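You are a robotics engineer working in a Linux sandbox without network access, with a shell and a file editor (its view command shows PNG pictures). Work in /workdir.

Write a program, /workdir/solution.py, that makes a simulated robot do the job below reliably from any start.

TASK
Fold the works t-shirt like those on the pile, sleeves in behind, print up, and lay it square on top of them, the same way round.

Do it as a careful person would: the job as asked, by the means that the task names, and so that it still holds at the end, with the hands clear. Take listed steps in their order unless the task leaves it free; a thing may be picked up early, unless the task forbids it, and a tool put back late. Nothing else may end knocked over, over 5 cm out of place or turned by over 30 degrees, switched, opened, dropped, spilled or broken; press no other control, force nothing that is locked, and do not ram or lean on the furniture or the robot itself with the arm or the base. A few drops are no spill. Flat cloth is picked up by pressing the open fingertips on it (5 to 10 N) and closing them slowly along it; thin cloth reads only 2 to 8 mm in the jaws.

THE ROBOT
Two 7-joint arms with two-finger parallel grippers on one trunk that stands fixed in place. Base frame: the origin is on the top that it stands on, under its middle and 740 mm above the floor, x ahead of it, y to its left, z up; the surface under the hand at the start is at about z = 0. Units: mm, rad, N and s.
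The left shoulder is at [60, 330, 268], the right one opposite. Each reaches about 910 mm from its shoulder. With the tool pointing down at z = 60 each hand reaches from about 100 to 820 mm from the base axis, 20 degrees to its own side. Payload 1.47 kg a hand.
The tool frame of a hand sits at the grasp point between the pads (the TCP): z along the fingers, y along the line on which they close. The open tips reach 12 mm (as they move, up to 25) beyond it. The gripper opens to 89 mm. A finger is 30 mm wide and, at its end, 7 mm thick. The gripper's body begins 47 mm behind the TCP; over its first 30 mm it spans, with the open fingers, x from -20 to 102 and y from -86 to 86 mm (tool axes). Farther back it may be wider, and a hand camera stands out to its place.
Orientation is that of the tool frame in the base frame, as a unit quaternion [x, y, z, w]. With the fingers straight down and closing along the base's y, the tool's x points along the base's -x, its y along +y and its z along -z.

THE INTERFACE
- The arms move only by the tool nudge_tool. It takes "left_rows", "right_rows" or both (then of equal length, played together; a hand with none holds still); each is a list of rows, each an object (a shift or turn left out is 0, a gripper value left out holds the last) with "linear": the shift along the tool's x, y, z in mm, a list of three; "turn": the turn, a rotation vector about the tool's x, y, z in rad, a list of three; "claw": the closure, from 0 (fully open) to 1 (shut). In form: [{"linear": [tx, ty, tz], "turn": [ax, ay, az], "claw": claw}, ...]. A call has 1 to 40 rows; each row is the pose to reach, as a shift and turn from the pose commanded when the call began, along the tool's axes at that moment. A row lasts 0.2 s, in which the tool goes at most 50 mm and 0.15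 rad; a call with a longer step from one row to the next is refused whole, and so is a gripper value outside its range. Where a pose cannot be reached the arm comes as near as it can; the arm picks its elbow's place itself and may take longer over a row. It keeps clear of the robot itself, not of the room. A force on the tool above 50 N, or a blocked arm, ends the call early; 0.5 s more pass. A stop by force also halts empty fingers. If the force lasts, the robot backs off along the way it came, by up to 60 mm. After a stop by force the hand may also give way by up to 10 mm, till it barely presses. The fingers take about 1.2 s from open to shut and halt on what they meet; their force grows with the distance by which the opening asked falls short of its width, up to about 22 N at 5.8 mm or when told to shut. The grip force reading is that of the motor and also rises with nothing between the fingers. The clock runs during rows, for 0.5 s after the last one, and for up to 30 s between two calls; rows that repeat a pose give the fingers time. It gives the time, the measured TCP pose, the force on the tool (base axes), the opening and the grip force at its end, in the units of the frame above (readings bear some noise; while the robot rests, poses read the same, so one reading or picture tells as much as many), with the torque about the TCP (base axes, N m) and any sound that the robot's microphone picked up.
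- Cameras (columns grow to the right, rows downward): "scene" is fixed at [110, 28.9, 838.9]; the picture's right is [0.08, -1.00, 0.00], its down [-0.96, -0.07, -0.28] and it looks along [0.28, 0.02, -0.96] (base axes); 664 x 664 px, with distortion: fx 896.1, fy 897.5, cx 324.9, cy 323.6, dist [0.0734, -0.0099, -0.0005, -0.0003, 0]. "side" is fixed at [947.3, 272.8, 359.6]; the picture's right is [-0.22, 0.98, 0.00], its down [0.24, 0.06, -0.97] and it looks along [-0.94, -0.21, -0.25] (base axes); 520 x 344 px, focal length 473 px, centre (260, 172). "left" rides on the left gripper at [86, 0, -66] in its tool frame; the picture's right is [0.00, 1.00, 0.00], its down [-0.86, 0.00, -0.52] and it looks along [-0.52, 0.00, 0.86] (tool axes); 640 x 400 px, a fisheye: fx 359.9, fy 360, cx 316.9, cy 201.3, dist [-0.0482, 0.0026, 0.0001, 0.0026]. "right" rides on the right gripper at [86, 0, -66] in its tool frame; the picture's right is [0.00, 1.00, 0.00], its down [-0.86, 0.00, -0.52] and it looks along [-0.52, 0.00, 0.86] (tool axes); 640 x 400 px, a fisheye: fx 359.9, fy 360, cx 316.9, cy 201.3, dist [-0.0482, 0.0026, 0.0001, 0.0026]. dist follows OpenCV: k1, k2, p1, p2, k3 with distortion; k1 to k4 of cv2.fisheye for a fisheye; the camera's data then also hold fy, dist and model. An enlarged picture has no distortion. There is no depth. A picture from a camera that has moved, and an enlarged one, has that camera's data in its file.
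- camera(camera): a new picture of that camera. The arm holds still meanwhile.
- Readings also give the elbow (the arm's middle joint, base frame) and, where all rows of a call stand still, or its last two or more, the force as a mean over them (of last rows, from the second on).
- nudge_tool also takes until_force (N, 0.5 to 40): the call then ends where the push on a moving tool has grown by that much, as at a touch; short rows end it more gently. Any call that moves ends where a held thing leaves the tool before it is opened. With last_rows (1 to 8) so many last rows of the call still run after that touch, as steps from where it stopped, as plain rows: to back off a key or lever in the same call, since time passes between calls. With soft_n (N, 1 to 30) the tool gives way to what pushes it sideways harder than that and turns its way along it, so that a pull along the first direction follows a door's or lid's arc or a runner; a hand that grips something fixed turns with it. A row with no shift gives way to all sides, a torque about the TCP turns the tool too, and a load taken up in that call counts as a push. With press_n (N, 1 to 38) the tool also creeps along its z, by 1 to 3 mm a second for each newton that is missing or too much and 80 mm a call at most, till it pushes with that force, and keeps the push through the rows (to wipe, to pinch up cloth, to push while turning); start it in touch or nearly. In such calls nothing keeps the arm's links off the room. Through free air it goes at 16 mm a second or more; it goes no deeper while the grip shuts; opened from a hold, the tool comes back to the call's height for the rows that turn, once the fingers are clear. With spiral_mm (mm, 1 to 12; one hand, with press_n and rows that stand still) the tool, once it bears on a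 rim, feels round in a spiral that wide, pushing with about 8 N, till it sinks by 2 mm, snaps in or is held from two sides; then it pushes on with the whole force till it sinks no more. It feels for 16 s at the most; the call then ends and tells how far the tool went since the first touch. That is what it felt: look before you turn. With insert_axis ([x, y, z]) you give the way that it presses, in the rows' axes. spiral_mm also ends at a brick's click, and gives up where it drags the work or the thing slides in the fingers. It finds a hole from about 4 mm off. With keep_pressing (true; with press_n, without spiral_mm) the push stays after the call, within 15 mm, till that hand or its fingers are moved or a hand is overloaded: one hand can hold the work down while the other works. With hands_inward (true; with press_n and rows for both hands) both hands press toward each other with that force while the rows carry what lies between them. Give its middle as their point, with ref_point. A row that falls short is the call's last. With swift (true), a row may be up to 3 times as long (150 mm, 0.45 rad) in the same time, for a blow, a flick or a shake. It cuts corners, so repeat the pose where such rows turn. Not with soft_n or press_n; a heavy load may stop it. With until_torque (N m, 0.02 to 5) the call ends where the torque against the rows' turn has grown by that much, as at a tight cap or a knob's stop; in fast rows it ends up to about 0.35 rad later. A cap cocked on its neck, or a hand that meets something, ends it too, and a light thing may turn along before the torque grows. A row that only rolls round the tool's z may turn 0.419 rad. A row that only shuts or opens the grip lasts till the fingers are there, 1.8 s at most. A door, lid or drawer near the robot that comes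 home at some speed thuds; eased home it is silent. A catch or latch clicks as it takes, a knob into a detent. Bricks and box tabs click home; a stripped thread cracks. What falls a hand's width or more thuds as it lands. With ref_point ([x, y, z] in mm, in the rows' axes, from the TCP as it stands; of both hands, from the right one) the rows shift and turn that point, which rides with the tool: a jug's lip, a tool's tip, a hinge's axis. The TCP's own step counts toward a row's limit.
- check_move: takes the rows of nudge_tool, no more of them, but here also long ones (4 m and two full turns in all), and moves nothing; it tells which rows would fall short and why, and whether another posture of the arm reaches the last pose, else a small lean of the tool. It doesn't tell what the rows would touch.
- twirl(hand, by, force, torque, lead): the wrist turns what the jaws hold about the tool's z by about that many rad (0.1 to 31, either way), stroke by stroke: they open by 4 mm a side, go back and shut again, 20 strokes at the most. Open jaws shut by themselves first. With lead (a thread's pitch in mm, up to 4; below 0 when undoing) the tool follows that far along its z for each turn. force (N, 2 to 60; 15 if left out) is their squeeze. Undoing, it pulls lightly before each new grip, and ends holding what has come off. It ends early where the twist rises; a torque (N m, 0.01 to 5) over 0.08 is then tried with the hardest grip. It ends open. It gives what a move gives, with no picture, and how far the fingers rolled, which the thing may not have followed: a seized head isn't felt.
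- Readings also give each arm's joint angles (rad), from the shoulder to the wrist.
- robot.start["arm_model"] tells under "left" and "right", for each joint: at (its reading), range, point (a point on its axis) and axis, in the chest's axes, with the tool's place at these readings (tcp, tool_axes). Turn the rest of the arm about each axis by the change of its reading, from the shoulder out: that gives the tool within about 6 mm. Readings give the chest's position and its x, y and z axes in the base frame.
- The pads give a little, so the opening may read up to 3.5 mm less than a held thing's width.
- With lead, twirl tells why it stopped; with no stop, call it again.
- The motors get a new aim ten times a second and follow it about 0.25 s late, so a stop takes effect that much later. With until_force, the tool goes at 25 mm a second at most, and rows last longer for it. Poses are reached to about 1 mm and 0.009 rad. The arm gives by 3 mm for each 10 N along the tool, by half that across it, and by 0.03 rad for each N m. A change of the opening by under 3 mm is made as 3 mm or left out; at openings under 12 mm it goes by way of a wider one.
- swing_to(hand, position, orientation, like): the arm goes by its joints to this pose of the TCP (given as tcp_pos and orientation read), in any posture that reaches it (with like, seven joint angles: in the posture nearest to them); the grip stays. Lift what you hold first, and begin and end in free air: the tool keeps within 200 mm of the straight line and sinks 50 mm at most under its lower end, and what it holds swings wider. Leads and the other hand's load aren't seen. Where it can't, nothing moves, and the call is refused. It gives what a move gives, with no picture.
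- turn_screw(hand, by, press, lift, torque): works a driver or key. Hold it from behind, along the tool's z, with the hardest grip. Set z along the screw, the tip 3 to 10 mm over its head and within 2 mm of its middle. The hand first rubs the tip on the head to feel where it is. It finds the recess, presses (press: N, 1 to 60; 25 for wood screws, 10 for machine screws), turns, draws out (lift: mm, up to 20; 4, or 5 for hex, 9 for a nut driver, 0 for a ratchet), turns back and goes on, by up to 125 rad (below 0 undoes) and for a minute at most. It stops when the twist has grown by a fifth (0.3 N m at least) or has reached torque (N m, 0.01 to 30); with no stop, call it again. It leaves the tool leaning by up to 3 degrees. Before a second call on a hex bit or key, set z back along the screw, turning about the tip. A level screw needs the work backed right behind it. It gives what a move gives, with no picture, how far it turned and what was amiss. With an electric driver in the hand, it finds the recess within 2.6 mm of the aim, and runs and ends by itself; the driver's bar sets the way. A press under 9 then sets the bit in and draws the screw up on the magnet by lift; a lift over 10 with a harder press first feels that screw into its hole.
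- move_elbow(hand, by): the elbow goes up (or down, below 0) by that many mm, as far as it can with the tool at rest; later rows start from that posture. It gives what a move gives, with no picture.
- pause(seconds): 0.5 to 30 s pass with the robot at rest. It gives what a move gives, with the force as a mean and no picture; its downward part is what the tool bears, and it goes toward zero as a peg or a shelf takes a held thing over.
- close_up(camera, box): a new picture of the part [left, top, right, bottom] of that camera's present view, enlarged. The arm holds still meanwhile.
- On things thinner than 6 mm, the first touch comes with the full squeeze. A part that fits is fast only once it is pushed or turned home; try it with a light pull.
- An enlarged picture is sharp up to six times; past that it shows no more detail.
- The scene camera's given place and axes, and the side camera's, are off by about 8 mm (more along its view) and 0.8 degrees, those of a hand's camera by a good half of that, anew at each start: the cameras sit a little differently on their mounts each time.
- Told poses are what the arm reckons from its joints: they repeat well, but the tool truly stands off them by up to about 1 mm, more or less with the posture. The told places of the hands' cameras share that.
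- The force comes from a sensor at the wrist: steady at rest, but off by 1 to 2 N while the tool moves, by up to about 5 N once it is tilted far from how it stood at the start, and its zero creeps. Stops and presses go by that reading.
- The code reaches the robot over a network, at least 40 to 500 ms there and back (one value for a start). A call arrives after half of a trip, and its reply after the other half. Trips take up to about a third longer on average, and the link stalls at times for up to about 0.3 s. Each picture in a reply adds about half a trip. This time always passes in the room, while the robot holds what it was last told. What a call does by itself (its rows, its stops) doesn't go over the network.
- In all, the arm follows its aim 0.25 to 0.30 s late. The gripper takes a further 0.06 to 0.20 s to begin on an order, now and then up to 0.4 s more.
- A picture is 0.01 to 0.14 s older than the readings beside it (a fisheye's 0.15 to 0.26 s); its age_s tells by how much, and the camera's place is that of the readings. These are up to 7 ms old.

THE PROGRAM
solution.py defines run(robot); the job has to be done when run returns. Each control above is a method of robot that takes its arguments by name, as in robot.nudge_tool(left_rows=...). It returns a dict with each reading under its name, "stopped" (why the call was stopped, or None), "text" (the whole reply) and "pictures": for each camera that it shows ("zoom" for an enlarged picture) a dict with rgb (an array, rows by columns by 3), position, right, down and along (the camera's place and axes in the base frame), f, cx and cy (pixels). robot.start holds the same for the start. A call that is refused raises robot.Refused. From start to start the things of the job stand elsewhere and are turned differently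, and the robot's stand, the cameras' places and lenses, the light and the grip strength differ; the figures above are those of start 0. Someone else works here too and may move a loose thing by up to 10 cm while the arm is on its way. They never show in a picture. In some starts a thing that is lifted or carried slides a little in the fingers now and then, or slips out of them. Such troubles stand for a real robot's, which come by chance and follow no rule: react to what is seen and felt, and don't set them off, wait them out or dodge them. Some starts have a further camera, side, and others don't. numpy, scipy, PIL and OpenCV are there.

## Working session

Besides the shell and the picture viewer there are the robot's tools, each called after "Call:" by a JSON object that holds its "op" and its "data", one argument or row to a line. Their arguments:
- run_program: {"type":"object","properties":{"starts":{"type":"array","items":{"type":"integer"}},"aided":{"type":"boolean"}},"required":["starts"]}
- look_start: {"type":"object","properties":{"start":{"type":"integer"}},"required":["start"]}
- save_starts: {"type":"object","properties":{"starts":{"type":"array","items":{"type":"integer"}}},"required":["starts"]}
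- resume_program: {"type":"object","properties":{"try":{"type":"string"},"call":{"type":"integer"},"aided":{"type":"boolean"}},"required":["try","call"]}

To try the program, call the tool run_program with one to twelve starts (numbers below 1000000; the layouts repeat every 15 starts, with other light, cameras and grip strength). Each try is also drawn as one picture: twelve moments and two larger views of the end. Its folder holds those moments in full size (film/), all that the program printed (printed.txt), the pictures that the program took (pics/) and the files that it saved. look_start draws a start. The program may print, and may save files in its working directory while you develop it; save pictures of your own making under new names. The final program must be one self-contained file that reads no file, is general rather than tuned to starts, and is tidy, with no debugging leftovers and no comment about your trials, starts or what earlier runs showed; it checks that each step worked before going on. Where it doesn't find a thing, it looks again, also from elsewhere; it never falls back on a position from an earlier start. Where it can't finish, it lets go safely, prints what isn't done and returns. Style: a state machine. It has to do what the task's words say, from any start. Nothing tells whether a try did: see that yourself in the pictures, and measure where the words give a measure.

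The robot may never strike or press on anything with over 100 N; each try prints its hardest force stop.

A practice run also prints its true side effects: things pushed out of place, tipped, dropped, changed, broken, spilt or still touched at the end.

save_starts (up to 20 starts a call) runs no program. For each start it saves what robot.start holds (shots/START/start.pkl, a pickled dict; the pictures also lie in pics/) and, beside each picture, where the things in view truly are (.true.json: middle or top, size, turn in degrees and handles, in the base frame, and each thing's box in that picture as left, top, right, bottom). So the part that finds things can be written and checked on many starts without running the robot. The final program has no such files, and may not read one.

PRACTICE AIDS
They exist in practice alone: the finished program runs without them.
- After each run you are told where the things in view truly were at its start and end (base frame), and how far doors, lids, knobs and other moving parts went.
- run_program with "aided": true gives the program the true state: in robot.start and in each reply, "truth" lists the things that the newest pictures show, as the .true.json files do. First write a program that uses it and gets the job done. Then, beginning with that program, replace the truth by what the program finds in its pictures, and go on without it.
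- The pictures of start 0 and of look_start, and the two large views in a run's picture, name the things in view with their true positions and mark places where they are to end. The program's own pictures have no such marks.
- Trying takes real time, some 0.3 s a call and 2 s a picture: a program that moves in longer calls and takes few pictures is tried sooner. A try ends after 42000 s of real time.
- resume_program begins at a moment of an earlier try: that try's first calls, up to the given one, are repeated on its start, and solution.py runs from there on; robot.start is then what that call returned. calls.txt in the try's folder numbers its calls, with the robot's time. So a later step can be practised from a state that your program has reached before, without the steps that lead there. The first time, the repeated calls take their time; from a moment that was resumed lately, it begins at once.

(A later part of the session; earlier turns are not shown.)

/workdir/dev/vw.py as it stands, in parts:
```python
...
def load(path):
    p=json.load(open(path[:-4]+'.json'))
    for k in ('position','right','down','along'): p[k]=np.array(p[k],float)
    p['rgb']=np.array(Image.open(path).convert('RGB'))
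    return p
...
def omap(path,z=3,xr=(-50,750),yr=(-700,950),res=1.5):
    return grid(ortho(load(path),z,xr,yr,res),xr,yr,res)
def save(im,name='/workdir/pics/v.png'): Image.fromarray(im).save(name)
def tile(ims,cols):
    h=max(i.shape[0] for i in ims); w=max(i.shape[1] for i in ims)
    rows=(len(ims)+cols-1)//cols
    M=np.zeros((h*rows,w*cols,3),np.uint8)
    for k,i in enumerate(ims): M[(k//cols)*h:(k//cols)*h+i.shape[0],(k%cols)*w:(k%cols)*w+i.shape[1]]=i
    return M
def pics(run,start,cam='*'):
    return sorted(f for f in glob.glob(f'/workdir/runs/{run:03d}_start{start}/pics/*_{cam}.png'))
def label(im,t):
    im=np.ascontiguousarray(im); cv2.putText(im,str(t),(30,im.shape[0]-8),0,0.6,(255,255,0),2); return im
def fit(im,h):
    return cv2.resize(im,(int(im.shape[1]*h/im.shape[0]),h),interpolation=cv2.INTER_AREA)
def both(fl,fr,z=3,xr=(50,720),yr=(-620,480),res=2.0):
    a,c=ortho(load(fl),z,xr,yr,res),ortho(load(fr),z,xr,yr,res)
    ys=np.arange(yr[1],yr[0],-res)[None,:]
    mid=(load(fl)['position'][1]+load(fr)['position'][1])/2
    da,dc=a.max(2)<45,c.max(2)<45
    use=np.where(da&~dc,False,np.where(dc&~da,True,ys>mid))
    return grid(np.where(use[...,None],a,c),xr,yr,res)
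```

```bash
cd /workdir/dev; cat lib.py; cat mk.sh
```

```text
import re
import time
import numpy as np
import cv2
from scipy.spatial.transform import Rotation as Rot

HANDS = ("left", "right")
DOWN = np.diag([-1.0, 1.0, -1.0])
SHOULDER = {"left": np.array([60.0, 330, 268]), "right": np.array([60.0, -330, 268])}
YAW_MIDDLE = {"left": 152.0, "right": -175.0}
LOG = open("log.txt", "w")


def say(*a):
    print(*a, file=LOG, flush=True)


def unit(v):
    v = np.asarray(v, float)
    return v / np.linalg.norm(v)


def ang(v):
    return np.degrees(np.arctan2(v[1], v[0]))


def way(deg):
    return np.array([np.cos(np.radians(deg)), np.sin(np.radians(deg))])


def perp(v):
    return np.array([-v[1], v[0]])


def pose(xy, z, yaw, lean=(0, 0)):
    return np.array([xy[0], xy[1], z, yaw, lean[0], lean[1]], float)


def axes(q):
    tilt = Rot.from_rotvec(np.radians([q[5], -q[4], 0]))
    return (tilt * Rot.from_euler("z", q[3], degrees=True)).as_matrix() @ DOWN


def project(pic, pts):
    d = np.asarray(pts, float) - np.asarray(pic["position"], float)
    x, y, z = d @ np.asarray(pic["right"]), d @ np.asarray(pic["down"]), d @ np.asarray(pic["along"])
    model, k = pic.get("model"), pic.get("dist")
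    if model == "fisheye":
        r = np.hypot(x, y) + 1e-9
        t = np.arctan2(r, z)
        t2 = t * t
        s = t * (1 + t2 * (k[0] + t2 * (k[1] + t2 * (k[2] + t2 * k[3])))) / r
        a, b, ok = x * s, y * s, t < 1.25
    else:
        ok = z > 1
        zz = np.where(ok, z, 1)
        a, b = x / zz, y / zz
        if model == "radial":
            r2 = a * a + b * b
            ok &= r2 < 1
            g = 1 + r2 * (k[0] + r2 * (k[1] + r2 * k[4]))
            a, b = (a * g + 2 * k[2] * a * b + k[3] * (r2 + 2 * a * a),
                    b * g + k[2] * (r2 + 2 * b * b) + 2 * k[3] * a * b)
    u = pic["cx"] + pic["f"] * a
    v = pic["cy"] + pic.get("fy", pic["f"]) * b
    return np.where(ok, u, -1e4), np.where(ok, v, -1e4)


def ortho(pic, z=0.0, xr=(-100, 800), yr=(-800, 1000), res=1.5):
    xs = np.arange(xr[1], xr[0], -res)
    ys = np.arange(yr[1], yr[0], -res)
    X, Y = np.meshgrid(xs, ys, indexing="ij")
    u, v = project(pic, np.stack([X, Y, np.full_like(X, z)], -1))
    return cv2.remap(pic["rgb"], u.astype(np.float32), v.astype(np.float32), cv2.INTER_LINEAR)


def wrist(h, q):
    """Wrist centre from the shoulder."""
    z = axes(q)[:, 2]
    w = q[:3] - 247 * z - SHOULDER[h]
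    return w - 76 * unit(w - (w @ z) * z)


def elbow_x(h, q):
    w = wrist(h, q)
    d, r = np.linalg.norm(w), np.linalg.norm(w[:2])
    up = np.arctan2(w[2], r) + np.arccos(np.clip((298 ** 2 + d * d - 351 ** 2) / (2 * 298 * d), -1, 1))
    return 60 + 298 * np.cos(up) * w[0] / r


def tip_drop(q):
    R = axes(q)
    return 24 * -R[2, 2] + 15 * abs(R[2, 0])


def pinch_pose(h, xy, yaw, z=0.0):
    t = way(yaw)
    r = np.asarray(xy) - SHOULDER[h][:2]
    t = t * np.sign(t @ r)
    leans = [-20] if np.linalg.norm(r) < 200 else range(0, 50, 5)
    for deg in leans:
        q = pose(xy, z + 28, yaw, deg * t)
        if np.linalg.norm(wrist(h, q)) < 630:
            break
    q[2] = z + tip_drop(q)
    return q


def eased(h, q):
    q = q.copy()
    out = unit(q[:2] - SHOULDER[h][:2])
    while elbow_x(h, q) < -60 and q[4:] @ out > -40:
        q[4:] -= 2 * out
    while np.linalg.norm(wrist(h, q)) > 632 and q[4:] @ out < 70:
        q[4:] += 2 * out
    return q


def above(q, dz):
    return q + [0, 0, dz, 0, 0, 0]


class Stopped(Exception):
    pass


class Bot:
    def __init__(self, robot):
        self.r = robot
        self.last = dict(robot.start)
        self.t0 = time.time()
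        self.n = 0

    def note(self, rep):
        self.last.update(rep)
        self.n += 1
        return rep

    def pos(self, h):
        return np.array(self.last[h + "_tcp_pos"], float)

    def rot(self, h):
        return Rot.from_quat(self.last[h + "_orientation"]).as_matrix()

    def at(self, h):
        p, R = self.pos(h), self.rot(h)
        z = R[:, 2]
        side = np.linalg.norm(z[:2])
        lean = z[:2] / max(side, 1e-9) * np.degrees(np.arctan2(side, -z[2]))
        flat = axes(pose(p, 0, 0, lean)).T @ R
        yaw = -np.degrees(np.arctan2(flat[1, 0], flat[0, 0]))
        middle = YAW_MIDDLE[h] + ang(p - SHOULDER[h])
        if hasattr(self, "yaw_" + h):
            middle = getattr(self, "yaw_" + h)
        return pose(p, p[2], middle + (yaw - middle + 180) % 360 - 180, lean)

    def force(self, h):
        return np.array(self.last[h + "_wrist_force"], float)

    def width(self, h):
        return self.last[h + "_grip_width"]

    def play(self, paths, claws=None, **kw):
        misses = 0
        while len(next(iter(paths.values()))):
            args = {}
            for h, path in paths.items():
                p0, R0 = self.pos(h), self.rot(h)
                rows = [{"linear": (R0.T @ (q[:3] - p0)).tolist(), "turn": Rot.from_matrix(R0.T @ axes(q)).as_rotvec().tolist()} for q in path[:40]]
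                if claws is not None:
                    for row in rows:
                        row["claw"] = 1 - claws / 89
                args[h + "_rows"] = rows
            rep = self.note(self.r.nudge_tool(**args, **kw))
            short = [k[:5] + " " + v[:150] for k, v in rep.items() if "out of reach" in k]
            done = min([int(re.search(r"row (\d+)", v).group(1)) for v in short] + [len(rows)])
            for h, path in paths.items():
                setattr(self, "yaw_" + h, path[done - 1][3])
            self.log("move", short or "", (rep["stopped"] or "")[:110])
            if rep["stopped"] and "until_force" not in kw or misses > 8:
                raise Stopped(str(short) + str(rep["stopped"])[:110])
            if rep["stopped"]:
                break
            paths = {h: path[done:] for h, path in paths.items()}
            if short and len(next(iter(paths.values()))):
                misses += 1
                k = min(1, len(next(iter(paths.values()))) - 1)
                link = self.line({h: self.at(h) for h in paths}, {h: p[k] for h, p in paths.items()}, 200)
                paths = {h: link[h] + p[k + 1:] for h, p in paths.items()}
        return rep

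    def line(self, cur, aim, speed):
        n = 1
        for h in aim:
            d = aim[h] - cur[h]
            fine = [Rot.from_matrix(axes(cur[h] + s * d)) for s in np.linspace(0, 1, 9)]
            turn = 8 * max((a.inv() * c).magnitude() for a, c in zip(fine, fine[1:]))
            n = max(n, int(np.ceil(np.linalg.norm(d[:3]) / (0.2 * speed))), int(np.ceil(turn / 0.145)))
        return {h: [cur[h] + (aim[h] - cur[h]) * (i + 1) / n for i in range(n)] for h in aim}

    def swing(self, h, q):
        az = ang(wrist(h, q))
        s = -1 if h == "left" else 1
        like = [s * np.radians(az), 0.0, 0.0, 1.7, 0.0, 1.4, -s * np.radians(q[3] - az - YAW_MIDDLE[h])]
        self.note(self.r.swing_to(hand=h, position=q[:3].tolist(), orientation=Rot.from_matrix(axes(q)).as_quat().tolist(), like=[float(v) for v in like]))
        setattr(self, "yaw_" + h, q[3])
        self.log("swing")

    def go(self, speed=230.0, opening=None, kw=None, **goals):
        goals = {h: (g if isinstance(g, list) else [g]) for h, g in goals.items()}
        cur = {h: self.at(h) for h in goals}
        paths = {h: [] for h in goals}
        for k in range(max(len(g) for g in goals.values())):
            aim = {h: g[min(k, len(g) - 1)] for h, g in goals.items()}
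            aim = {h: eased(h, q) if q[2] > 49 else q for h, q in aim.items()}
            for h, part in self.line(cur, aim, speed).items():
                paths[h] += part
            cur = aim
        for h, path in paths.items():
            e = min(elbow_x(h, q) for q in path)
            w = max(np.linalg.norm(wrist(h, q)) for q in path)
            if e < -85 or w > 640:
                say("   risk", self.n, h, round(e), round(w), path[-1].round())
        return self.play(paths, opening, **(kw or {}))

    def look(self, cam):
        if cam == "side" and "side" not in self.r.start["pictures"] and False:
            return None
        return self.note(self.r.camera(camera=cam))["pictures"][cam]

    def log(self, tag="", *more):
        L = self.last
        say(f"#{self.n} {tag} t={L['time_s']:.1f}/{time.time()-self.t0:.0f}", *[f"| {self.at(h).round().astype(int).tolist()} F{self.force(h).round(1).tolist()} w{self.width(h)} e{np.round(L[h+'_elbow']).astype(int).tolist()} j{L[h+'_joint angles'][0]:.1f}" for h in HANDS], *more)


def truth(b, cam="scene"):
    b.look(cam)
    for t in b.last.get("truth", []):
        if "own_corners" in t:
            say("   truth", *[np.array(t[k]).astype(int).tolist() for k in ("own_corners", "neck", "top_z", "corners")])
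            return t


def pinch(b, opening=45, press=7, via=None, **goals):
    b.go(opening=opening, **{h: (via or {}).get(h, []) + [above(q, 100), above(q, 35)] for h, q in goals.items()})
    b.go(speed=100, **{h: above(q, 7) for h, q in goals.items()})
    rows = [{"claw": 1 - opening / 89}] * 3 + [{"claw": 1.0}]
    b.note(b.r.nudge_tool(**{h + "_rows": rows for h in goals}, press_n=press))
    b.log("shut")


def release(b, hands=HANDS, opening=34, back=70):
    paths = {}
    for h in hands:
        q = b.at(h)
        d = np.r_[unit(-axes(q)[:, 2] + [0, 0, 0.3]), 0, 0, 0]
        paths[h] = [q] + [q + back * s * d for s in (0.12, 0.45, 1)]
    b.play(paths, opening)


def overview(b, yl=130, yr=-230):
    l, r = b.at("left"), b.at("right")
    b.go(opening=89, left=pose((np.clip(l[0], 340, 500), max(l[1], yl)), 260, l[3]), right=pose((np.clip(r[0], 340, 500), min(r[1], yr)), 260, r[3]))
    b.swing("left", pose((400, yl), 440, 0, (-17, 0)))
    b.swing("right", pose((400, yr), 440, -5, (-17, 0)))
    b.look("left")
    return truth(b, "right")
#!/bin/bash
cat /workdir/dev/lib.py "$@" > /workdir/solution.py
```

```bash
cd /workdir/dev; cat e7.py; cat vw.py; cat fake.py
```

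```text
VARIANT = {(325, -90): "B1 centre", (342, -59): "B2 two", (309, -99): "B3 two", (308, -146): "C centre", (320, -158): "C centre",
           (327, 36): "C two", (326, 44): "C two", (333, 86): "D centre", (348, 75): "D two", (319, 43): "A1 -", (343, 70): "A2 -", (329, 128): "C two"}


def pts(t):
    return [np.array(c[:2], float) for c in t["own_corners"]] + [np.array(t["neck"][:2], float)]


def ready(b, **goals):
    for h, q in goals.items():
        b.swing(h, eased(h, pose((max(q[0], 340), max(q[1], 100) if h == "left" else min(q[1], -150)), 230, q[3])))


def snap(b):
    b.look("scene"); b.look("side")


def sweep(b, yl, yr, steps, speed=200, dl=0, dr=0, ry=-90):
    ql, qr = b.at("left"), b.at("right")
    b.go(speed=speed, left=[pose((x, yl), z + dl, 90, (ln, 0)) for x, z, ln in steps], right=[pose((x, yr), z + dr, ry, (ln, 0)) for x, z, ln in steps])


def swing_out(b, yl, yr, dl=0, dr=0, top=540, ry=-90):
    l, r = b.at("left"), b.at("right")
    L, R = pose((660, yl), top + dl, 90, (55, 0)), pose((660, yr), top + dr, ry, (55, 0))
    ml, mr = (l + L) / 2, (r + R) / 2
    ml[2], mr[2], ml[4], mr[4] = 370 + dl, 370 + dr, 10, 10
    r1 = above(r, 60) + ([0, -60, 0, 0, 0, 0] if ry != -90 else 0)
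    b.go(left=[above(l, 80), ml, L], right=[r1, mr, R])


def double(b, yl, yr):
    swing_out(b, yl, yr, top=470)
    b.look("side")
    sweep(b, yl, yr, [(670, 320, 25), (430, 300, 0), (245, 295, -20)])
    truth(b); b.look("side")
    sweep(b, yl, yr, [(306, 290, -20), (400, 212, -25), (500, 117, -30), (580, 42, -30)], 160)
    snap(b)
    release(b)
    return overview(b)


def transfer(b, p, ax, pile, z):
    pc, pa = pile
    q = pinch_pose("left", p, 90 + ang(ax) % 360 - (180 if ax[1] < 0 else 0), z)
    b.swing("right", pose((430, -330), 260, -270, (0, 45)))
    ready(b, left=q)
    pinch(b, left=q, opening=60)
    b.look("left")
    b.go(speed=170, left=[pose(p - 120 * ax, 260, q[3]), pose((430, 100), 430, q[3])])
    snap(b); b.look("right")
    y = q[3] + (ang(pa) - ang(ax) + 180) % 360 - 180
    b.go(speed=170, left=pose((430, 250), 450, y, -10 * pa))
    snap(b); b.look("right")
    e = pc - 186 * pa
    b.go(speed=170, left=[pose(e + 15 * pa, 450, y, -30 * pa), pose(e + 35 * pa, 400, y, -30 * pa), pose(e + 125 * pa, 335, y, -30 * pa), pose(e + 210 * pa, 255, y, -30 * pa),
                          pose(e + 315 * pa, 135, y, -30 * pa), pose(e + 360 * pa, 80, y, -35 * pa)])
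    snap(b); b.look("right")
    release(b, ["left"])
    b.go(opening=89, left=above(b.at("left"), 100))
    b.swing("left", pose((pc[0] + 30, pc[1]), 400, 30, (-15, 0)))
    truth(b, "left"); snap(b)


def run(robot):
    b = Bot(robot)
    t = [t for t in robot.start["truth"] if "own_corners" in t][0]
    kind, last = VARIANT[(int(t["centre"][0]), int(t["centre"][1]))].split()
    print(kind, last)
    hn, hp, sp, sn, neck = pts(t)
    rot = ang(hp - hn) - 95
    at = lambda a, c: neck + a * way(rot) + c * way(rot + 90)
    yn = 235 if neck[1] > 120 else 200
    try:
        b.swing("left", pose((420, 540), 400, 30, (-10, 0)))
        b.look("left")
        pile = max([p for p in b.last["truth"] if "size" in p], key=lambda p: p["centre"][2])
        pile = np.array(pile["centre"][:2]), way(pile["yaw"] - 90)
        if kind[0] == "B":
            ql, qr = pinch_pose("left", at({"B1": -17, "B2": -24, "B3": -17}[kind], 120), 180 + rot), pinch_pose("right", at(389, 77), rot + 10)
            ready(b, left=ql, right=qr)
            pinch(b, left=ql, right=qr, opening=36, press=4 if kind == "B3" else 7)
            b.look("left"); b.look("right")
            t = double(b, yn - 48, yn - 660)
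        else:
            if kind == "C":
                qr, ql = pose(at(24, 246), 28, rot - 105, -30 * way(rot - 105)), pinch_pose("left", at(377, 156), rot + 10)
            else:
                ql, qr = pinch_pose("left", at(14, 246), 175 + rot), pinch_pose("right", at(377, 156), rot + 10)
            ready(b, left=ql, right=qr)
            pinch(b, left=ql, right=qr)
            b.look("left"); b.look("right")
            if kind[0] == "A":
                yl, yr, du = yn - 105, yn - 665, {"A1": 44, "A2": 10}[kind]
                swing_out(b, yl, yr, dl=du)
                b.look("side")
                sweep(b, yl, yr, [(670, 320, 25), (430, 230, -10), (255, 142, -25)], dl=du)
                truth(b)
                b.go(speed=160, left=[pose((240, yl), 150, 90, (-20, 0)), pose((290, yl), 105, 90, (-25, 0)), pose((342, yl + 5), 42, 90, (-30, 0))],
                     right=[pose((240, yr), 112, -90, (-25, 0)), pose((275, yr + 3), 85, -90, (-30, 0)), pose((298, yr + 6), 42, -90, (-30, 0))])
                release(b)
                t = overview(b)
                hb, ha, sa, sb, neck = pts(t)
                ax = way(ang(hb - neck) - 20.6); lat = perp(ax)
                at = lambda u, v: neck + u * lat + (v - 15) * ax
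                us = min(270, (612 - at(0, 110)[0]) / lat[0])
                ql, qr = pinch_pose("left", at(us, 112), 90 + ang(lat)), pinch_pose("right", hb - 22 * lat - 22 * ax, -90 + ang(lat))
                ready(b, left=ql, right=qr)
                pinch(b, left=ql, right=qr)
                paths = {}
                for h, q, r, d in (("left", ql, us - 140, -8), ("right", qr, 226 - 140, 8)):
                    f = q[:2] - r * lat + d * ax
                    paths[h] = [pose(f + (r - 6) * np.cos(a) * lat, max(42, 20 + 0.8 * r * np.sin(a)), q[3]) for a in np.radians([25, 60, 100, 140, 180])]
                b.go(speed=160, **paths)
                release(b)
                overview(b)
                return
            if kind == "C":
                yl, yr = yn - 20, yn - 580
                swing_out(b, yl, yr, dr=30, ry=-20)
                sweep(b, yl, yr, [(670, 320, 25), (430, 200, -10), (240, 110, -25)], dr=30, ry=-20)
                sweep(b, yl, yr, [(235, 50, -25)], dr=10, ry=-20)
                release(b)
                t = overview(b)
                hn, hp, sp, sn, neck = pts(t)
                ax = way(ang(hn - neck) + 20.6); lat = -perp(ax)
                ql, qr = pinch_pose("left", hn - 105 * lat - 20 * ax, 90 + ang(lat)), pinch_pose("right", neck + 143 * lat + 42 * ax, -90 + ang(lat))
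                span = 605
                yl = yn - 20
            else:
                yl, yr = yn - 105, yn - 665
                l, r = b.at("left"), b.at("right")
                b.go(left=[above(l, 80), pose((330, yl + 90), 330, 125), pose((470, yl), 300, 90), pose((560, yl), 150, 90, (-10, 0)), pose((612, yl), 45, 90, (-20, 0))],
                     right=[above(r, 80), pose((570, yr + 160), 300, -50), pose((450, yr), 270, -90), pose((520, yr), 140, -90, (-10, 0)), pose((570, yr), 45, -90, (-20, 0))])
                release(b)
                t = overview(b)
                hn, hp, sp, sn, neck = pts(t)
                ax = unit(qr[:2] * 0 + hp - (np.array([612.0, yl]) + [-22, 0])); lat = perp(ax)
                ql, qr = pinch_pose("left", np.array([612.0 + 10, yl]) - 127 * lat - 55 * ax, 90 + ang(lat)), pinch_pose("right", hp - 105 * lat - 20 * ax, -90 + ang(lat))
                span = 605
                yl = yn - 55
            ready(b, left=ql, right=qr)
            pinch(b, left=ql, right=qr)
            b.look("left"); b.look("right")
            t = double(b, yl, yl - span)
        hn, hp, sp, sn, neck = pts(t)
        ax = unit((hn + hp) / 2 - neck)
        lat = perp(ax) * np.sign(perp(ax)[0])
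        c = neck + 350 * ax
        if last == "two":
            u = 116
            ql, qr = pinch_pose("left", c - u * lat, ang(lat) + 180 * (kind == "C"), 3), pinch_pose("right", c + u * lat, ang(lat) - 180, 3)
            ready(b, left=ql, right=qr)
            pinch(b, left=ql, right=qr, opening=55)
            b.look("left"); b.look("right")
            def pair(s, z, ln):
                return pose(c + s * ax - (u + 2) * lat, z, ql[3], -ln * ax), pose(c + s * ax + (u + 2) * lat, z, qr[3], -ln * ax)
            if kind == "C":
                def pair(p, a, z, ln):
                    d = (u + 2) * perp(way(a))
                    return pose(p + d, z, ql[3] + a - ang(ax), (ln, 0)), pose(p - d, z, qr[3] + a - ang(ax), (ln, 0))
                P = [pair(c + [0, 10], ang(ax) - 5, 200, 0), pair(np.array([420, -30]), 45, 400, 0), pair(np.array([360, 30]), 0, 410, -10), pair(np.array([225, 30]), 0, 410, -25)]
                b.go(speed=180, left=[p[0] for p in P], right=[p[1] for p in P])
                snap(b)
                P = [pair(np.array([200.0 + s, 30]), 0, z, -25) for s, z in ((35, 362), (125, 297), (210, 217), (315, 97), (360, 45))]
                b.go(speed=160, left=[p[0] for p in P], right=[p[1] for p in P])
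                release(b)
                overview(b)
                transfer(b, np.array([542.0, 30]), way(0), pile, 6)
                return
            P = [pair(-60, 160, 0), pair(-240, 330, 0)]
            b.go(speed=180, left=[p[0] for p in P], right=[p[1] for p in P])
            snap(b)
            P = [pair(-150, 235, 10), pair(-50, 105, 20), pair(-5, 48, 30)]
            b.go(speed=160, left=[p[0] for p in P], right=[p[1] for p in P])
            release(b)
            t = overview(b)
            transfer(b, c - 22 * ax, ax, pile, 6)
        else:
            transfer(b, c, ax, pile, 0)
    except (Stopped, robot.Refused) as e:
        print("stopped", b.n, str(e)[:200])
        snap(b)
import sys, json, glob, os
from lib import *
from PIL import Image
def load(path):
    p=json.load(open(path[:-4]+'.json'))
    for k in ('position','right','down','along'): p[k]=np.array(p[k],float)
    p['rgb']=np.array(Image.open(path).convert('RGB'))
    return p
def grid(im,xr,yr,res,step=100):
    im=im.copy()
    for x in range(int(np.ceil(xr[0]/step))*step,int(xr[1])+1,step):
        r=int((xr[1]-x)/res); 
        cv2.putText(im,str(x),(2,r+4),0,0.4,(255,0,0),1)
        for y in range(int(np.ceil(yr[0]/step))*step,int(yr[1])+1,step):
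            c=int((yr[1]-y)/res); cv2.drawMarker(im,(c,r),(255,0,0),cv2.MARKER_CROSS,5,1)
    for y in range(int(np.ceil(yr[0]/step))*step,int(yr[1])+1,step):
        c=int((yr[1]-y)/res); cv2.putText(im,str(y),(c-14,12),0,0.4,(255,0,0),1)
    return im
def omap(path,z=3,xr=(-50,750),yr=(-700,950),res=1.5):
    return grid(ortho(load(path),z,xr,yr,res),xr,yr,res)
def save(im,name='/workdir/pics/v.png'): Image.fromarray(im).save(name)
def tile(ims,cols):
    h=max(i.shape[0] for i in ims); w=max(i.shape[1] for i in ims)
    rows=(len(ims)+cols-1)//cols
    M=np.zeros((h*rows,w*cols,3),np.uint8)
    for k,i in enumerate(ims): M[(k//cols)*h:(k//cols)*h+i.shape[0],(k%cols)*w:(k%cols)*w+i.shape[1]]=i
    return M
def pics(run,start,cam='*'):
    return sorted(f for f in glob.glob(f'/workdir/runs/{run:03d}_start{start}/pics/*_{cam}.png'))
def label(im,t):
    im=np.ascontiguousarray(im); cv2.putText(im,str(t),(30,im.shape[0]-8),0,0.6,(255,255,0),2); return im
def fit(im,h):
    return cv2.resize(im,(int(im.shape[1]*h/im.shape[0]),h),interpolation=cv2.INTER_AREA)
def both(fl,fr,z=3,xr=(50,720),yr=(-620,480),res=2.0):
    a,c=ortho(load(fl),z,xr,yr,res),ortho(load(fr),z,xr,yr,res)
    ys=np.arange(yr[1],yr[0],-res)[None,:]
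    mid=(load(fl)['position'][1]+load(fr)['position'][1])/2
    da,dc=a.max(2)<45,c.max(2)<45
    use=np.where(da&~dc,False,np.where(dc&~da,True,ys>mid))
    return grid(np.where(use[...,None],a,c),xr,yr,res)
"""Kinematic stand-in for syntax checks: python3 fake.py START"""
import sys, pickle, json, glob, numpy as np, runpy
from scipy.spatial.transform import Rotation as Rot
PILES=[[397,670,82],[350,607,75],[311,610,99],[366,401,98],[335,588,88],[360,627,88],[389,631,84],[406,429,107],[361,620,73],[342,466,92],[358,479,79],[363,599,94],[355,446,90],[328,576,85],[377,639,110]]
class Fake:
    class Refused(Exception): pass
    def __init__(s, n):
        s.start = pickle.load(open(f'/workdir/shots/{n}/start.pkl','rb'))
        th={}
        for f in glob.glob(f'/workdir/shots/{n}/pics/*.true.json'):
            for t in json.load(open(f))['things']: th[tuple(t['centre'])]=t
        s.start['truth']=list(th.values())+[dict(centre=PILES[n][:2]+[30],yaw=PILES[n][2],size=1)]; s.cur=dict(s.start)
    def nudge_tool(s, left_rows=None, right_rows=None, **kw):
        json.dumps([left_rows,right_rows,kw])
        if left_rows and right_rows: assert len(left_rows)==len(right_rows)
        for h,rows in (('left',left_rows),('right',right_rows)):
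            if not rows: continue
            assert len(rows)<=40
            p0=np.array(s.cur[h+'_tcp_pos']); R0=Rot.from_quat(s.cur[h+'_orientation'])
            pp,pr=np.zeros(3),Rot.identity(); k=3 if kw.get('swift') else 1
            for r in rows:
                l=np.array(r.get('linear',[0,0,0]),float); t=Rot.from_rotvec(r.get('turn',[0,0,0]))
                w=(pr.inv()*t).as_rotvec()
                assert np.linalg.norm(l-pp)<=50*k and (np.linalg.norm(w)<=.15*k or np.linalg.norm(w[:2])<1e-3 and np.linalg.norm(l-pp)<.1 and abs(w[2])<.419),(h,l-pp,w)
                pp,pr=l,t
                if 'claw' in r: assert 0<=r['claw']<=1; s.cur[h+'_grip_width']=max(4.5,89*(1-r['claw']))
            s.cur[h+'_tcp_pos']=(p0+R0.apply(pp)).tolist(); s.cur[h+'_orientation']=(R0*pr).as_quat().tolist()
        s.cur['time_s']+=.7+.2*len(left_rows or right_rows)
        return dict(s.cur)
    def camera(s,camera):
        if camera=='right' and abs(s.cur['right_tcp_pos'][2]-440)<.01 and STAGES:
            s.cur['truth']=[dict(STAGES.pop(0),top_z=9)]+[t for t in s.cur['truth'] if 'size' in t]
        return dict(s.cur)
    def swing_to(s,hand,position,orientation,like):
        assert abs(like[6])<3.06,(hand,like)
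        s.cur[hand+'_tcp_pos']=position; s.cur[hand+'_orientation']=orientation; return dict(s.cur)
    def pause(s,seconds): return dict(s.cur)
    def check_move(s,**k): return dict(s.cur,text='every row is in reach')
if __name__=='__main__':
    for n in sys.argv[1:]:
        D=lambda hn,hp,neck: dict(own_corners=[hn,hp,[0,0],[0,0]],neck=neck,corners=[[0,0]])
        n=int(n)
        if n in (9,10,12): STAGES=[D([410,-470],[490,-470],[450,185])]*3
        elif n in (4,8): STAGES=[D([200,-470],[595,-485],[350,185])]+[D([410,-470],[490,-470],[450,185])]*3
        elif n in (2,6): STAGES=[D([595,-470],[310,-470],[347,185])]*3
        else: STAGES=[D([610,200],[200,200],[362,-460])]+[D([490,200],[410,200],[450,-460])]*3
        print('=====',n); runpy.run_path('/workdir/solution.py')['run'](Fake(int(n))); print(*[l[:150] for l in open('log.txt') if 'risk' in l or 's3' in l], open('log.txt').readlines()[-2][:30])
```

View /workdir/runs/009_start12/film.png

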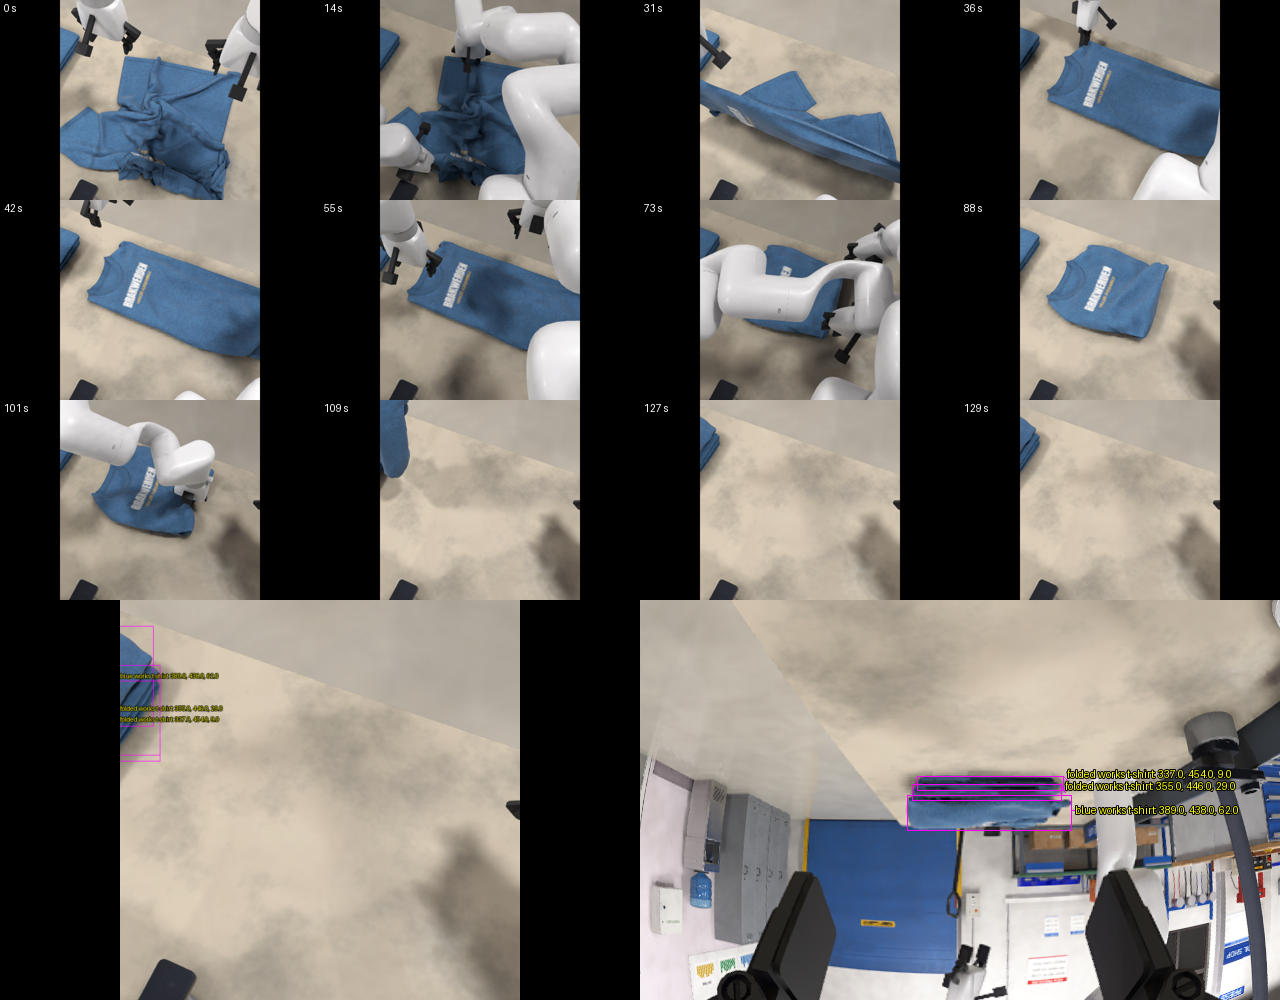

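```bash
cd /workdir; cat runs/009_start12/log.txt | cut -c1-260; ls runs/009_start12/pics runs/009_start12/film; cat shots/12/pics/*scene*.true.json | head -c 3000
```

```text
#1 swing t=1.8/6 | [419, 541, 401, 30, -10, 0] F[0.2, -0.2, 0.3] w88.9 e[89, 362, 563] j0.5 | [386, -254, 344, 0, 0, 0] F[0.2, 0.0, 0.1] w88.9 e[49, -501, 511] j1.3
#3 swing t=7.5/23 | [340, 100, 230, 187, 0, 0] F[-0.1, 0.0, -0.1] w88.9 e[9, 354, 560] j0.6 | [386, -254, 344, 0, 0, 0] F[0.0, 0.1, -0.1] w88.9 e[49, -501, 511] j1.3
#4 swing t=10.0/31 | [340, 100, 230, 187, 0, 0] F[-0.2, 0.0, 0.0] w88.9 e[9, 355, 560] j0.6 | [538, -150, 230, 17, 0, 0] F[0.0, 0.3, -0.5] w88.9 e[148, -307, 551] j0.1
#5 move t=12.3/50 | [129, 18, 58, 187, 0, 0] F[-0.3, -0.1, -0.2] w35.9 e[31, 315, 564] j0.8 | [537, 28, 59, 17, 0, 0] F[-0.2, 0.5, -0.1] w35.9 e[254, -235, 472] j0.4  
#6 move t=13.5/100 | [129, 18, 32, 188, 0, 0] F[-0.2, -0.1, 0.4] w35.9 e[56, 290, 563] j0.7 | [537, 27, 32, 18, 0, 0] F[-0.2, 0.9, 1.1] w35.9 e[263, -229, 461] j0.4  
#7 shut t=20.0/409 | [129, 17, 28, 188, 0, 0] F[0.1, -0.1, 3.3] w3.5 e[60, 287, 563] j0.7 | [538, 26, 30, 17, 0, 0] F[0.3, 0.2, 4.5] w3.9 e[264, -230, 461] j0.4
#10 move t=25.7/687 | [661, 150, 467, 90, 55, 0] F[0.2, -1.1, -0.9] w3.5 e[97, 319, 563] j0.5 | [662, -459, 467, -90, 55, 0] F[0.3, 1.9, -1.5] w2.3 e[81, -339, 565] j-0.1  
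#12 move t=30.9/884 | [246, 153, 295, 90, -20, 0] F[0.0, -1.6, -0.6] w3.5 e[-21, 392, 548] j0.6 | [245, -461, 296, -90, -20, 0] F[0.2, 2.0, -0.6] w2.3 e[-67, -313, 537] j-0.2  
   truth [[379, -401, 2], [263, -446, 178], [265, 97, 108], [502, 20, 2]] [235, 174, 120] 290 [[216, -465, 253], [469, -337, 2], [493, 30, 2], [220, 199, 195]]
#15 move t=36.2/1136 | [579, 151, 42, 90, -30, 0] F[-0.3, -0.8, -0.1] w3.5 e[312, 239, 398] j0.4 | [579, -457, 41, -89, -30, 0] F[-0.2, 1.5, 0.3] w2.3 e[317, -369, 412] j-0.1  
#18 move t=40.0/1255 | [607, 152, 105, 90, -30, 0] F[0.0, -0.1, 0.2] w33.5 e[326, 249, 375] j0.3 | [606, -458, 105, -89, -30, 0] F[-0.3, 0.5, 0.7] w34.3 e[325, -372, 397] j-0.1  
#19 move t=41.7/1260 | [498, 152, 259, 90, 0, 0] F[0.0, -0.1, -0.2] w88.9 e[107, 312, 561] j0.6 | [499, -456, 259, -90, 0, 0] F[-0.7, 0.1, -0.6] w88.9 e[93, -341, 564] j-0.2  
#20 swing t=44.4/1269 | [399, 130, 439, 0, -17, 0] F[-0.1, -0.2, 0.2] w88.9 e[113, 304, 560] j0.6 | [501, -457, 260, -90, 0, 0] F[-0.3, 0.4, -0.1] w88.9 e[95, -342, 563] j-0.2
#21 swing t=46.5/1275 | [400, 130, 439, 0, -17, 0] F[0.0, -0.4, -0.2] w88.9 e[113, 304, 560] j0.6 | [400, -230, 440, -5, -17, 0] F[-0.1, 0.3, -0.1] w88.9 e[87, -333, 564] j0.6
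   truth [[422, -399, 2], [481, -436, 2], [444, 93, 3], [530, 20, 1]] [420, 177, 2] 44 [[340, -426, 17], [581, -459, 10], [573, 168, 15], [313, 169, 9]]
#24 swing t=50.3/1289 | [341, 100, 230, 3, 0, 0] F[-0.1, -0.2, -0.3] w88.9 e[30, 379, 560] j0.9 | [400, -230, 440, -5, -17, 0] F[-0.1, 0.3, -0.1] w88.9 e[87, -333, 564] j0.6
#25 swing t=54.6/1302 | [341, 100, 230, 3, 0, 0] F[-0.1, -0.1, -0.1] w88.9 e[30, 379, 560] j0.9 | [555, -166, 230, -177, 0, 0] F[0.2, 0.4, 0.0] w88.9 e[155, -296, 548] j0.4
#26 move t=57.4/1309 | [321, -179, 62, 3, 0, 0] F[-0.2, 0.0, -0.1] w55.0 e[152, 157, 492] j1.1 | [553, -167, 62, -177, 0, 0] F[-0.1, 0.4, 0.3] w55.0 e[213, -275, 517] j0.4  
#27 move t=58.5/1330 | [324, -178, 35, 3, 0, 0] F[-0.2, -0.2, 0.1] w55.0 e[159, 147, 481] j1.1 | [555, -166, 35, -177, 0, 0] F[-0.1, 0.4, 0.1] w55.0 e[226, -271, 508] j0.4  
#28 shut t=62.5/1555 | [325, -181, 30, 3, 0, -1] F[0.3, 0.7, 6.8] w6.2 e[161, 146, 479] j1.1 | [556, -166, 27, -177, 0, 0] F[-0.4, 0.8, 6.4] w3.5 e[230, -270, 505] j0.3
#31 move t=66.7/1800 | [308, 61, 327, 3, 0, 0] F[0.1, -0.2, -0.7] w5.9 e[27, 379, 560] j0.9 | [544, 74, 324, -177, 1, 1] F[-0.2, 0.2, -0.4] w3.5 e[224, -199, 479] j0.7  
#34 move t=71.2/1986 | [321, -174, 49, 3, -2, 30] F[0.2, -0.3, 0.6] w5.9 e[172, 79, 383] j1.1 | [557, -160, 48, -177, -1, 30] F[-0.6, 0.2, -0.1] w3.5 e[234, -318, 509] j0.0  
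#35 move t=73.5/2057 | [322, -202, 112, 3, -2, 30] F[0.2, 0.0, -0.1] w33.9 e[170, 61, 332] j1.2 | [558, -188, 112, -177, -1, 30] F[-0.1, 0.5, -0.1] w33.5 e[200, -326, 531] j-0.0  
#36 move t=76.1/2070 | [341, 130, 261, 3, 0, 0] F[-0.2, -0.5, 0.0] w88.9 e[9, 393, 554] j0.8 | [500, -230, 260, -177, 0, 0] F[0.3, 0.7, -0.2] w88.9 e[89, -321, 564] j0.1  
#37 swing t=78.2/2075 | [400, 130, 440, 0, -17, 0] F[-0.2, 0.0, -0.3] w88.9 e[116, 304, 559] j0.4 | [501, -230, 260, -177, 0, 0] F[-0.1, 0.5, -0.1] w88.9 e[89, -321, 564] j0.1
#38 swing t=82.5/2085 | [400, 130, 440, 0, -17, 0] F[0.0, -0.3, -0.2] w88.9 e[116, 304, 559] j0.4 | [400, -230, 441, -5, -17, 0] F[0.0, 0.3, 0.0] w88.9 e[86, -332, 565] j0.6
   truth [[356, 7, 4], [458, -6, 4], [485, 35, 1], [449, 26, 1]] [402, 167, 2] 59 [[303, -180, 46], [591, -171, 28], [567, 137, 9], [306, 162, 15]]
#41 swing t=88.5/2104 | [400, 130, 440, 0, -17, 0] F[-0.1, -0.3, 0.0] w88.9 e[116, 304, 559] j0.4 | [430, -330, 260, -270, 0, 45] F[-0.4, 0.7, -0.3] w88.9 e[53, -356, 565] j0.1
#42 swing t=93.1/2115 | [438, 100, 230, 183, 0, 0] F[0.0, -0.3, 0.0] w88.9 e[82, 316, 565] j0.5 | [430, -330, 260, -270, 0, 45] F[-0.6, 0.7, -0.5] w88.9 e[53, -356, 565] j0.1
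#43 move t=95.6/2127 | [437, -150, 64, 183, 0, 0] F[-0.1, -0.1, -0.4] w60.1 e[208, 166, 468] j0.8 | [430, -330, 260, -270, 0, 45] F[-0.4, 0.5, -0.4] w88.9 e[53, -356, 565] j0.1  
#44 move t=96.8/2146 | [437, -151, 38, 183, 0, 0] F[-0.1, -0.6, 0.4] w60.1 e[214, 159, 457] j0.8 | [430, -330, 260, -270, 0, 45] F[-0.3, 0.5, -0.2] w88.9 e[53, -356, 565] j0.1  
#45 shut t=100.5/2276 | [438, -153, 34, 183, 0, 0] F[-0.2, -1.1, 6.9] w10.1 e[215, 156, 454] j0.8 | [430, -330, 260, -270, 0, 45] F[-0.4, 0.5, -0.4] w88.9 e[53, -356, 565] j0.1
#47 move t=104.8/2443 | [430, 102, 424, 183, 0, 0] F[-0.4, -0.1, -1.7] w9.4 e[82, 316, 565] j0.5 | [430, -330, 260, -270, 0, 45] F[-0.4, 0.5, -0.6] w88.9 e[53, -356, 565] j0.1  
#51 move t=109.0/2593 | [430, 249, 450, 270, -10, 0] F[-0.1, -0.3, -1.6] w9.4 e[85, 327, 565] j0.3 | [430, -330, 260, -270, 0, 45] F[-0.6, 0.5, -0.4] w88.9 e[53, -356, 565] j0.1  
#55 move t=116.6/2864 | [530, 446, 80, 270, -35, 0] F[-0.9, -0.1, 0.0] w9.0 e[298, 324, 446] j0.1 | [430, -330, 260, -270, 0, 45] F[-0.6, 0.4, -0.5] w88.9 e[53, -356, 565] j0.1  
#59 move t=119.8/2958 | [562, 446, 142, 270, -35, 0] F[-0.1, -0.2, -0.7] w33.5 e[307, 333, 434] j0.1 | [430, -330, 260, -270, 0, 45] F[-0.5, 0.5, -0.5] w88.9 e[53, -356, 565] j0.1  
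#60 move t=121.7/2964 | [562, 445, 242, 270, -35, 0] F[0.1, -0.2, -0.6] w88.9 e[305, 344, 436] j0.0 | [430, -330, 260, -270, 0, 45] F[-0.5, 0.5, -0.5] w88.9 e[53, -356, 565] j0.1  
#61 swing t=127.2/2975 | [385, 446, 400, 30, -15, 0] F[-0.1, 0.0, -0.4] w88.9 e[47, 355, 564] j0.2 | [430, -330, 260, -270, 0, 45] F[-0.6, 0.4, -0.5] w88.9 e[53, -356, 565] j0.1
   truth [[353, 410, 49], [390, 477, 57], [251, 503, 40], [281, 456, 51]] [149, 418, 34] 105 [[149, 394, 46], [538, 329, 50], [519, 527, 56], [243, 566, 62]]
runs/009_start12/film:
00_0s.png
01_14s.png
02_31s.png
03_36s.png
04_42s.png
05_55s.png
06_73s.png
07_88s.png
08_101s.png
09_109s.png
10_127s.png
11_129s.png

runs/009_start12/pics:
000_left.json
000_left.png
000_right.json
000_right.png
000_scene.json
000_scene.png
000_side.json
000_side.png
002_left.json
002_left.png
011_left.json
011_left.png
012_right.json
012_right.png
015_side.json
015_side.png
018_scene.json
018_scene.png
019_side.json
019_side.png
022_scene.json
022_scene.png
023_side.json
023_side.png
029_left.json
029_left.png
031_right.json
031_right.png
039_left.json
039_left.png
040_right.json
040_right.png
042_scene.json
042_scene.png
043_side.json
043_side.png
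051_left.json
051_left.png
052_right.json
052_right.png
060_left.json
060_left.png
063_scene.json
063_scene.png
064_side.json
064_side.png
065_right.json
065_right.png
067_scene.json
067_scene.png
068_side.json
068_side.png
069_right.json
069_right.png
072_scene.json
072_scene.png
073_side.json
073_side.png
074_right.json
074_right.png
079_left.json
079_left.png
080_scene.json
080_scene.png
081_side.json
081_side.png
{"time_s": 0.0, "things": [{"name": "blue works t-shirt", "centre": [309.0, -99.0, 12.0], "corners": [[180.0, -351.0, 15.0], [618.0, -289.0, 10.0], [526.0, 132.0, 2.0], [136.0, 198.0, 7.0]], "top_z": 56.0, "own_corners": [[618.0, -289.0, 10.0], [526.0, 132.0, 2.0], [136.0, 198.0, 7.0], [199.0, -327.0, 40.0]], "lies_open": 0.57, "neck": [161.0, -99.0, 2.0], "box": [-21, 185, 604, 670]}]}
```

View /workdir/start0/pics/000_scene.png

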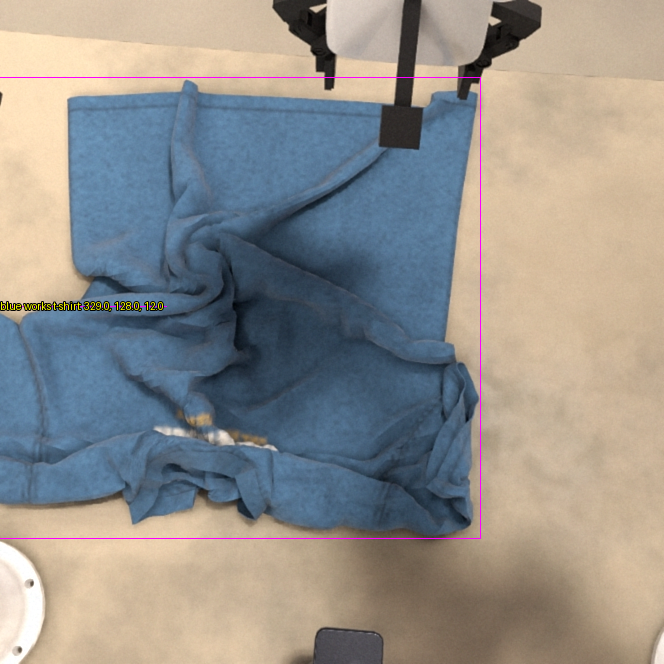

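```bash
cd /workdir/dev; cat py; cat > /tmp/a.py <<'E'
from vw import *
ims=[]
for s in (9,10,12):
    L=pics(9,s,'left'); R=pics(9,s,'right')
    ims.append(label(both(L[3],R[2],xr=(150,700),yr=(-560,300),res=1.6),s))
ims.append(omap(pics(9,12,'left')[1],z=38,xr=(100,650),yr=(100,960),res=1.6))
save(tile(ims,2))
E
./py /tmp/a.py
```

```text
#!/bin/bash
cd /workdir/dev; PYTHONPATH=/workdir/dev:$PYTHONPATH python3 "$@"
```

View /workdir/pics/v.png

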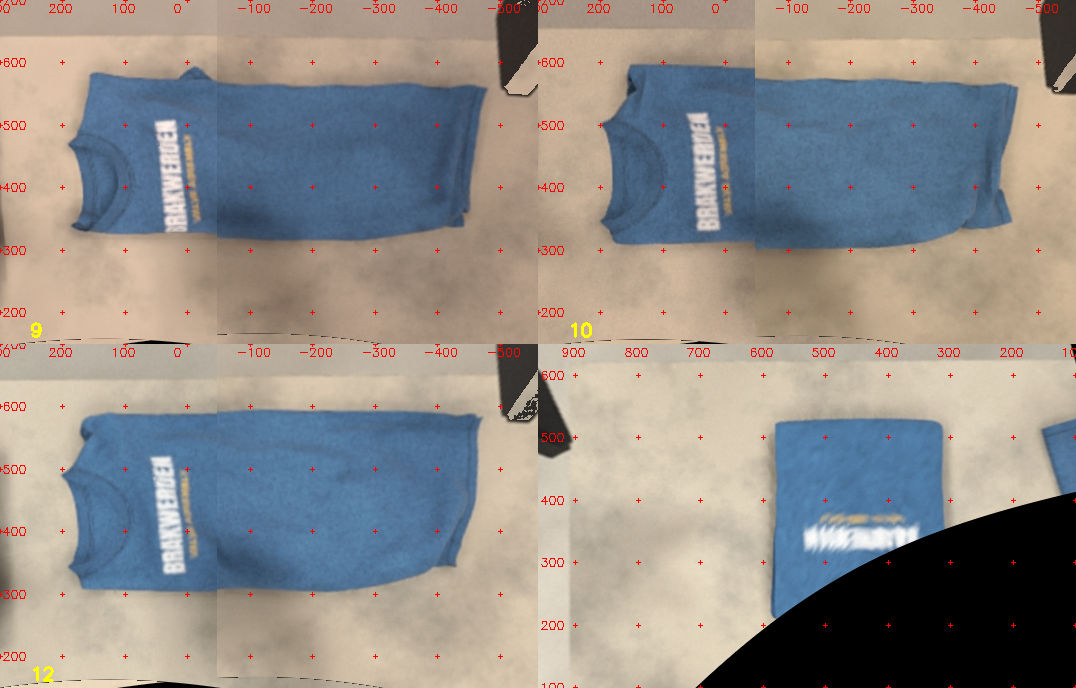

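```bash
cd /workdir/dev; cat > /tmp/a.py <<'E'
from vw import *
ims=[]
for s in (9,10,12):
    S=pics(9,s,'side'); C=pics(9,s,'scene')
    print(s,[os.path.basename(x) for x in S],[os.path.basename(x) for x in C])
    for f in S[1:3]: ims.append(label(fit(load(f)['rgb'],344),s))
    ims.append(label(fit(load(C[1])['rgb'],344),s))
save(tile(ims,3))
E
./py /tmp/a.py
```

```text
9 ['000_side.png', '014_side.png', '018_side.png', '021_side.png', '040_side.png', '044_side.png', '049_side.png', '057_side.png'] ['000_scene.png', '017_scene.png', '020_scene.png', '039_scene.png', '043_scene.png', '048_scene.png', '056_scene.png']
10 ['000_side.png', '015_side.png', '018_side.png', '021_side.png', '040_side.png', '061_side.png', '065_side.png', '070_side.png', '078_side.png'] ['000_scene.png', '017_scene.png', '020_scene.png', '039_scene.png', '060_scene.png', '064_scene.png', '069_scene.png', '077_scene.png']
12 ['000_side.png', '015_side.png', '019_side.png', '023_side.png', '043_side.png', '064_side.png', '068_side.png', '073_side.png', '081_side.png'] ['000_scene.png', '018_scene.png', '022_scene.png', '042_scene.png', '063_scene.png', '067_scene.png', '072_scene.png', '080_scene.png']
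```

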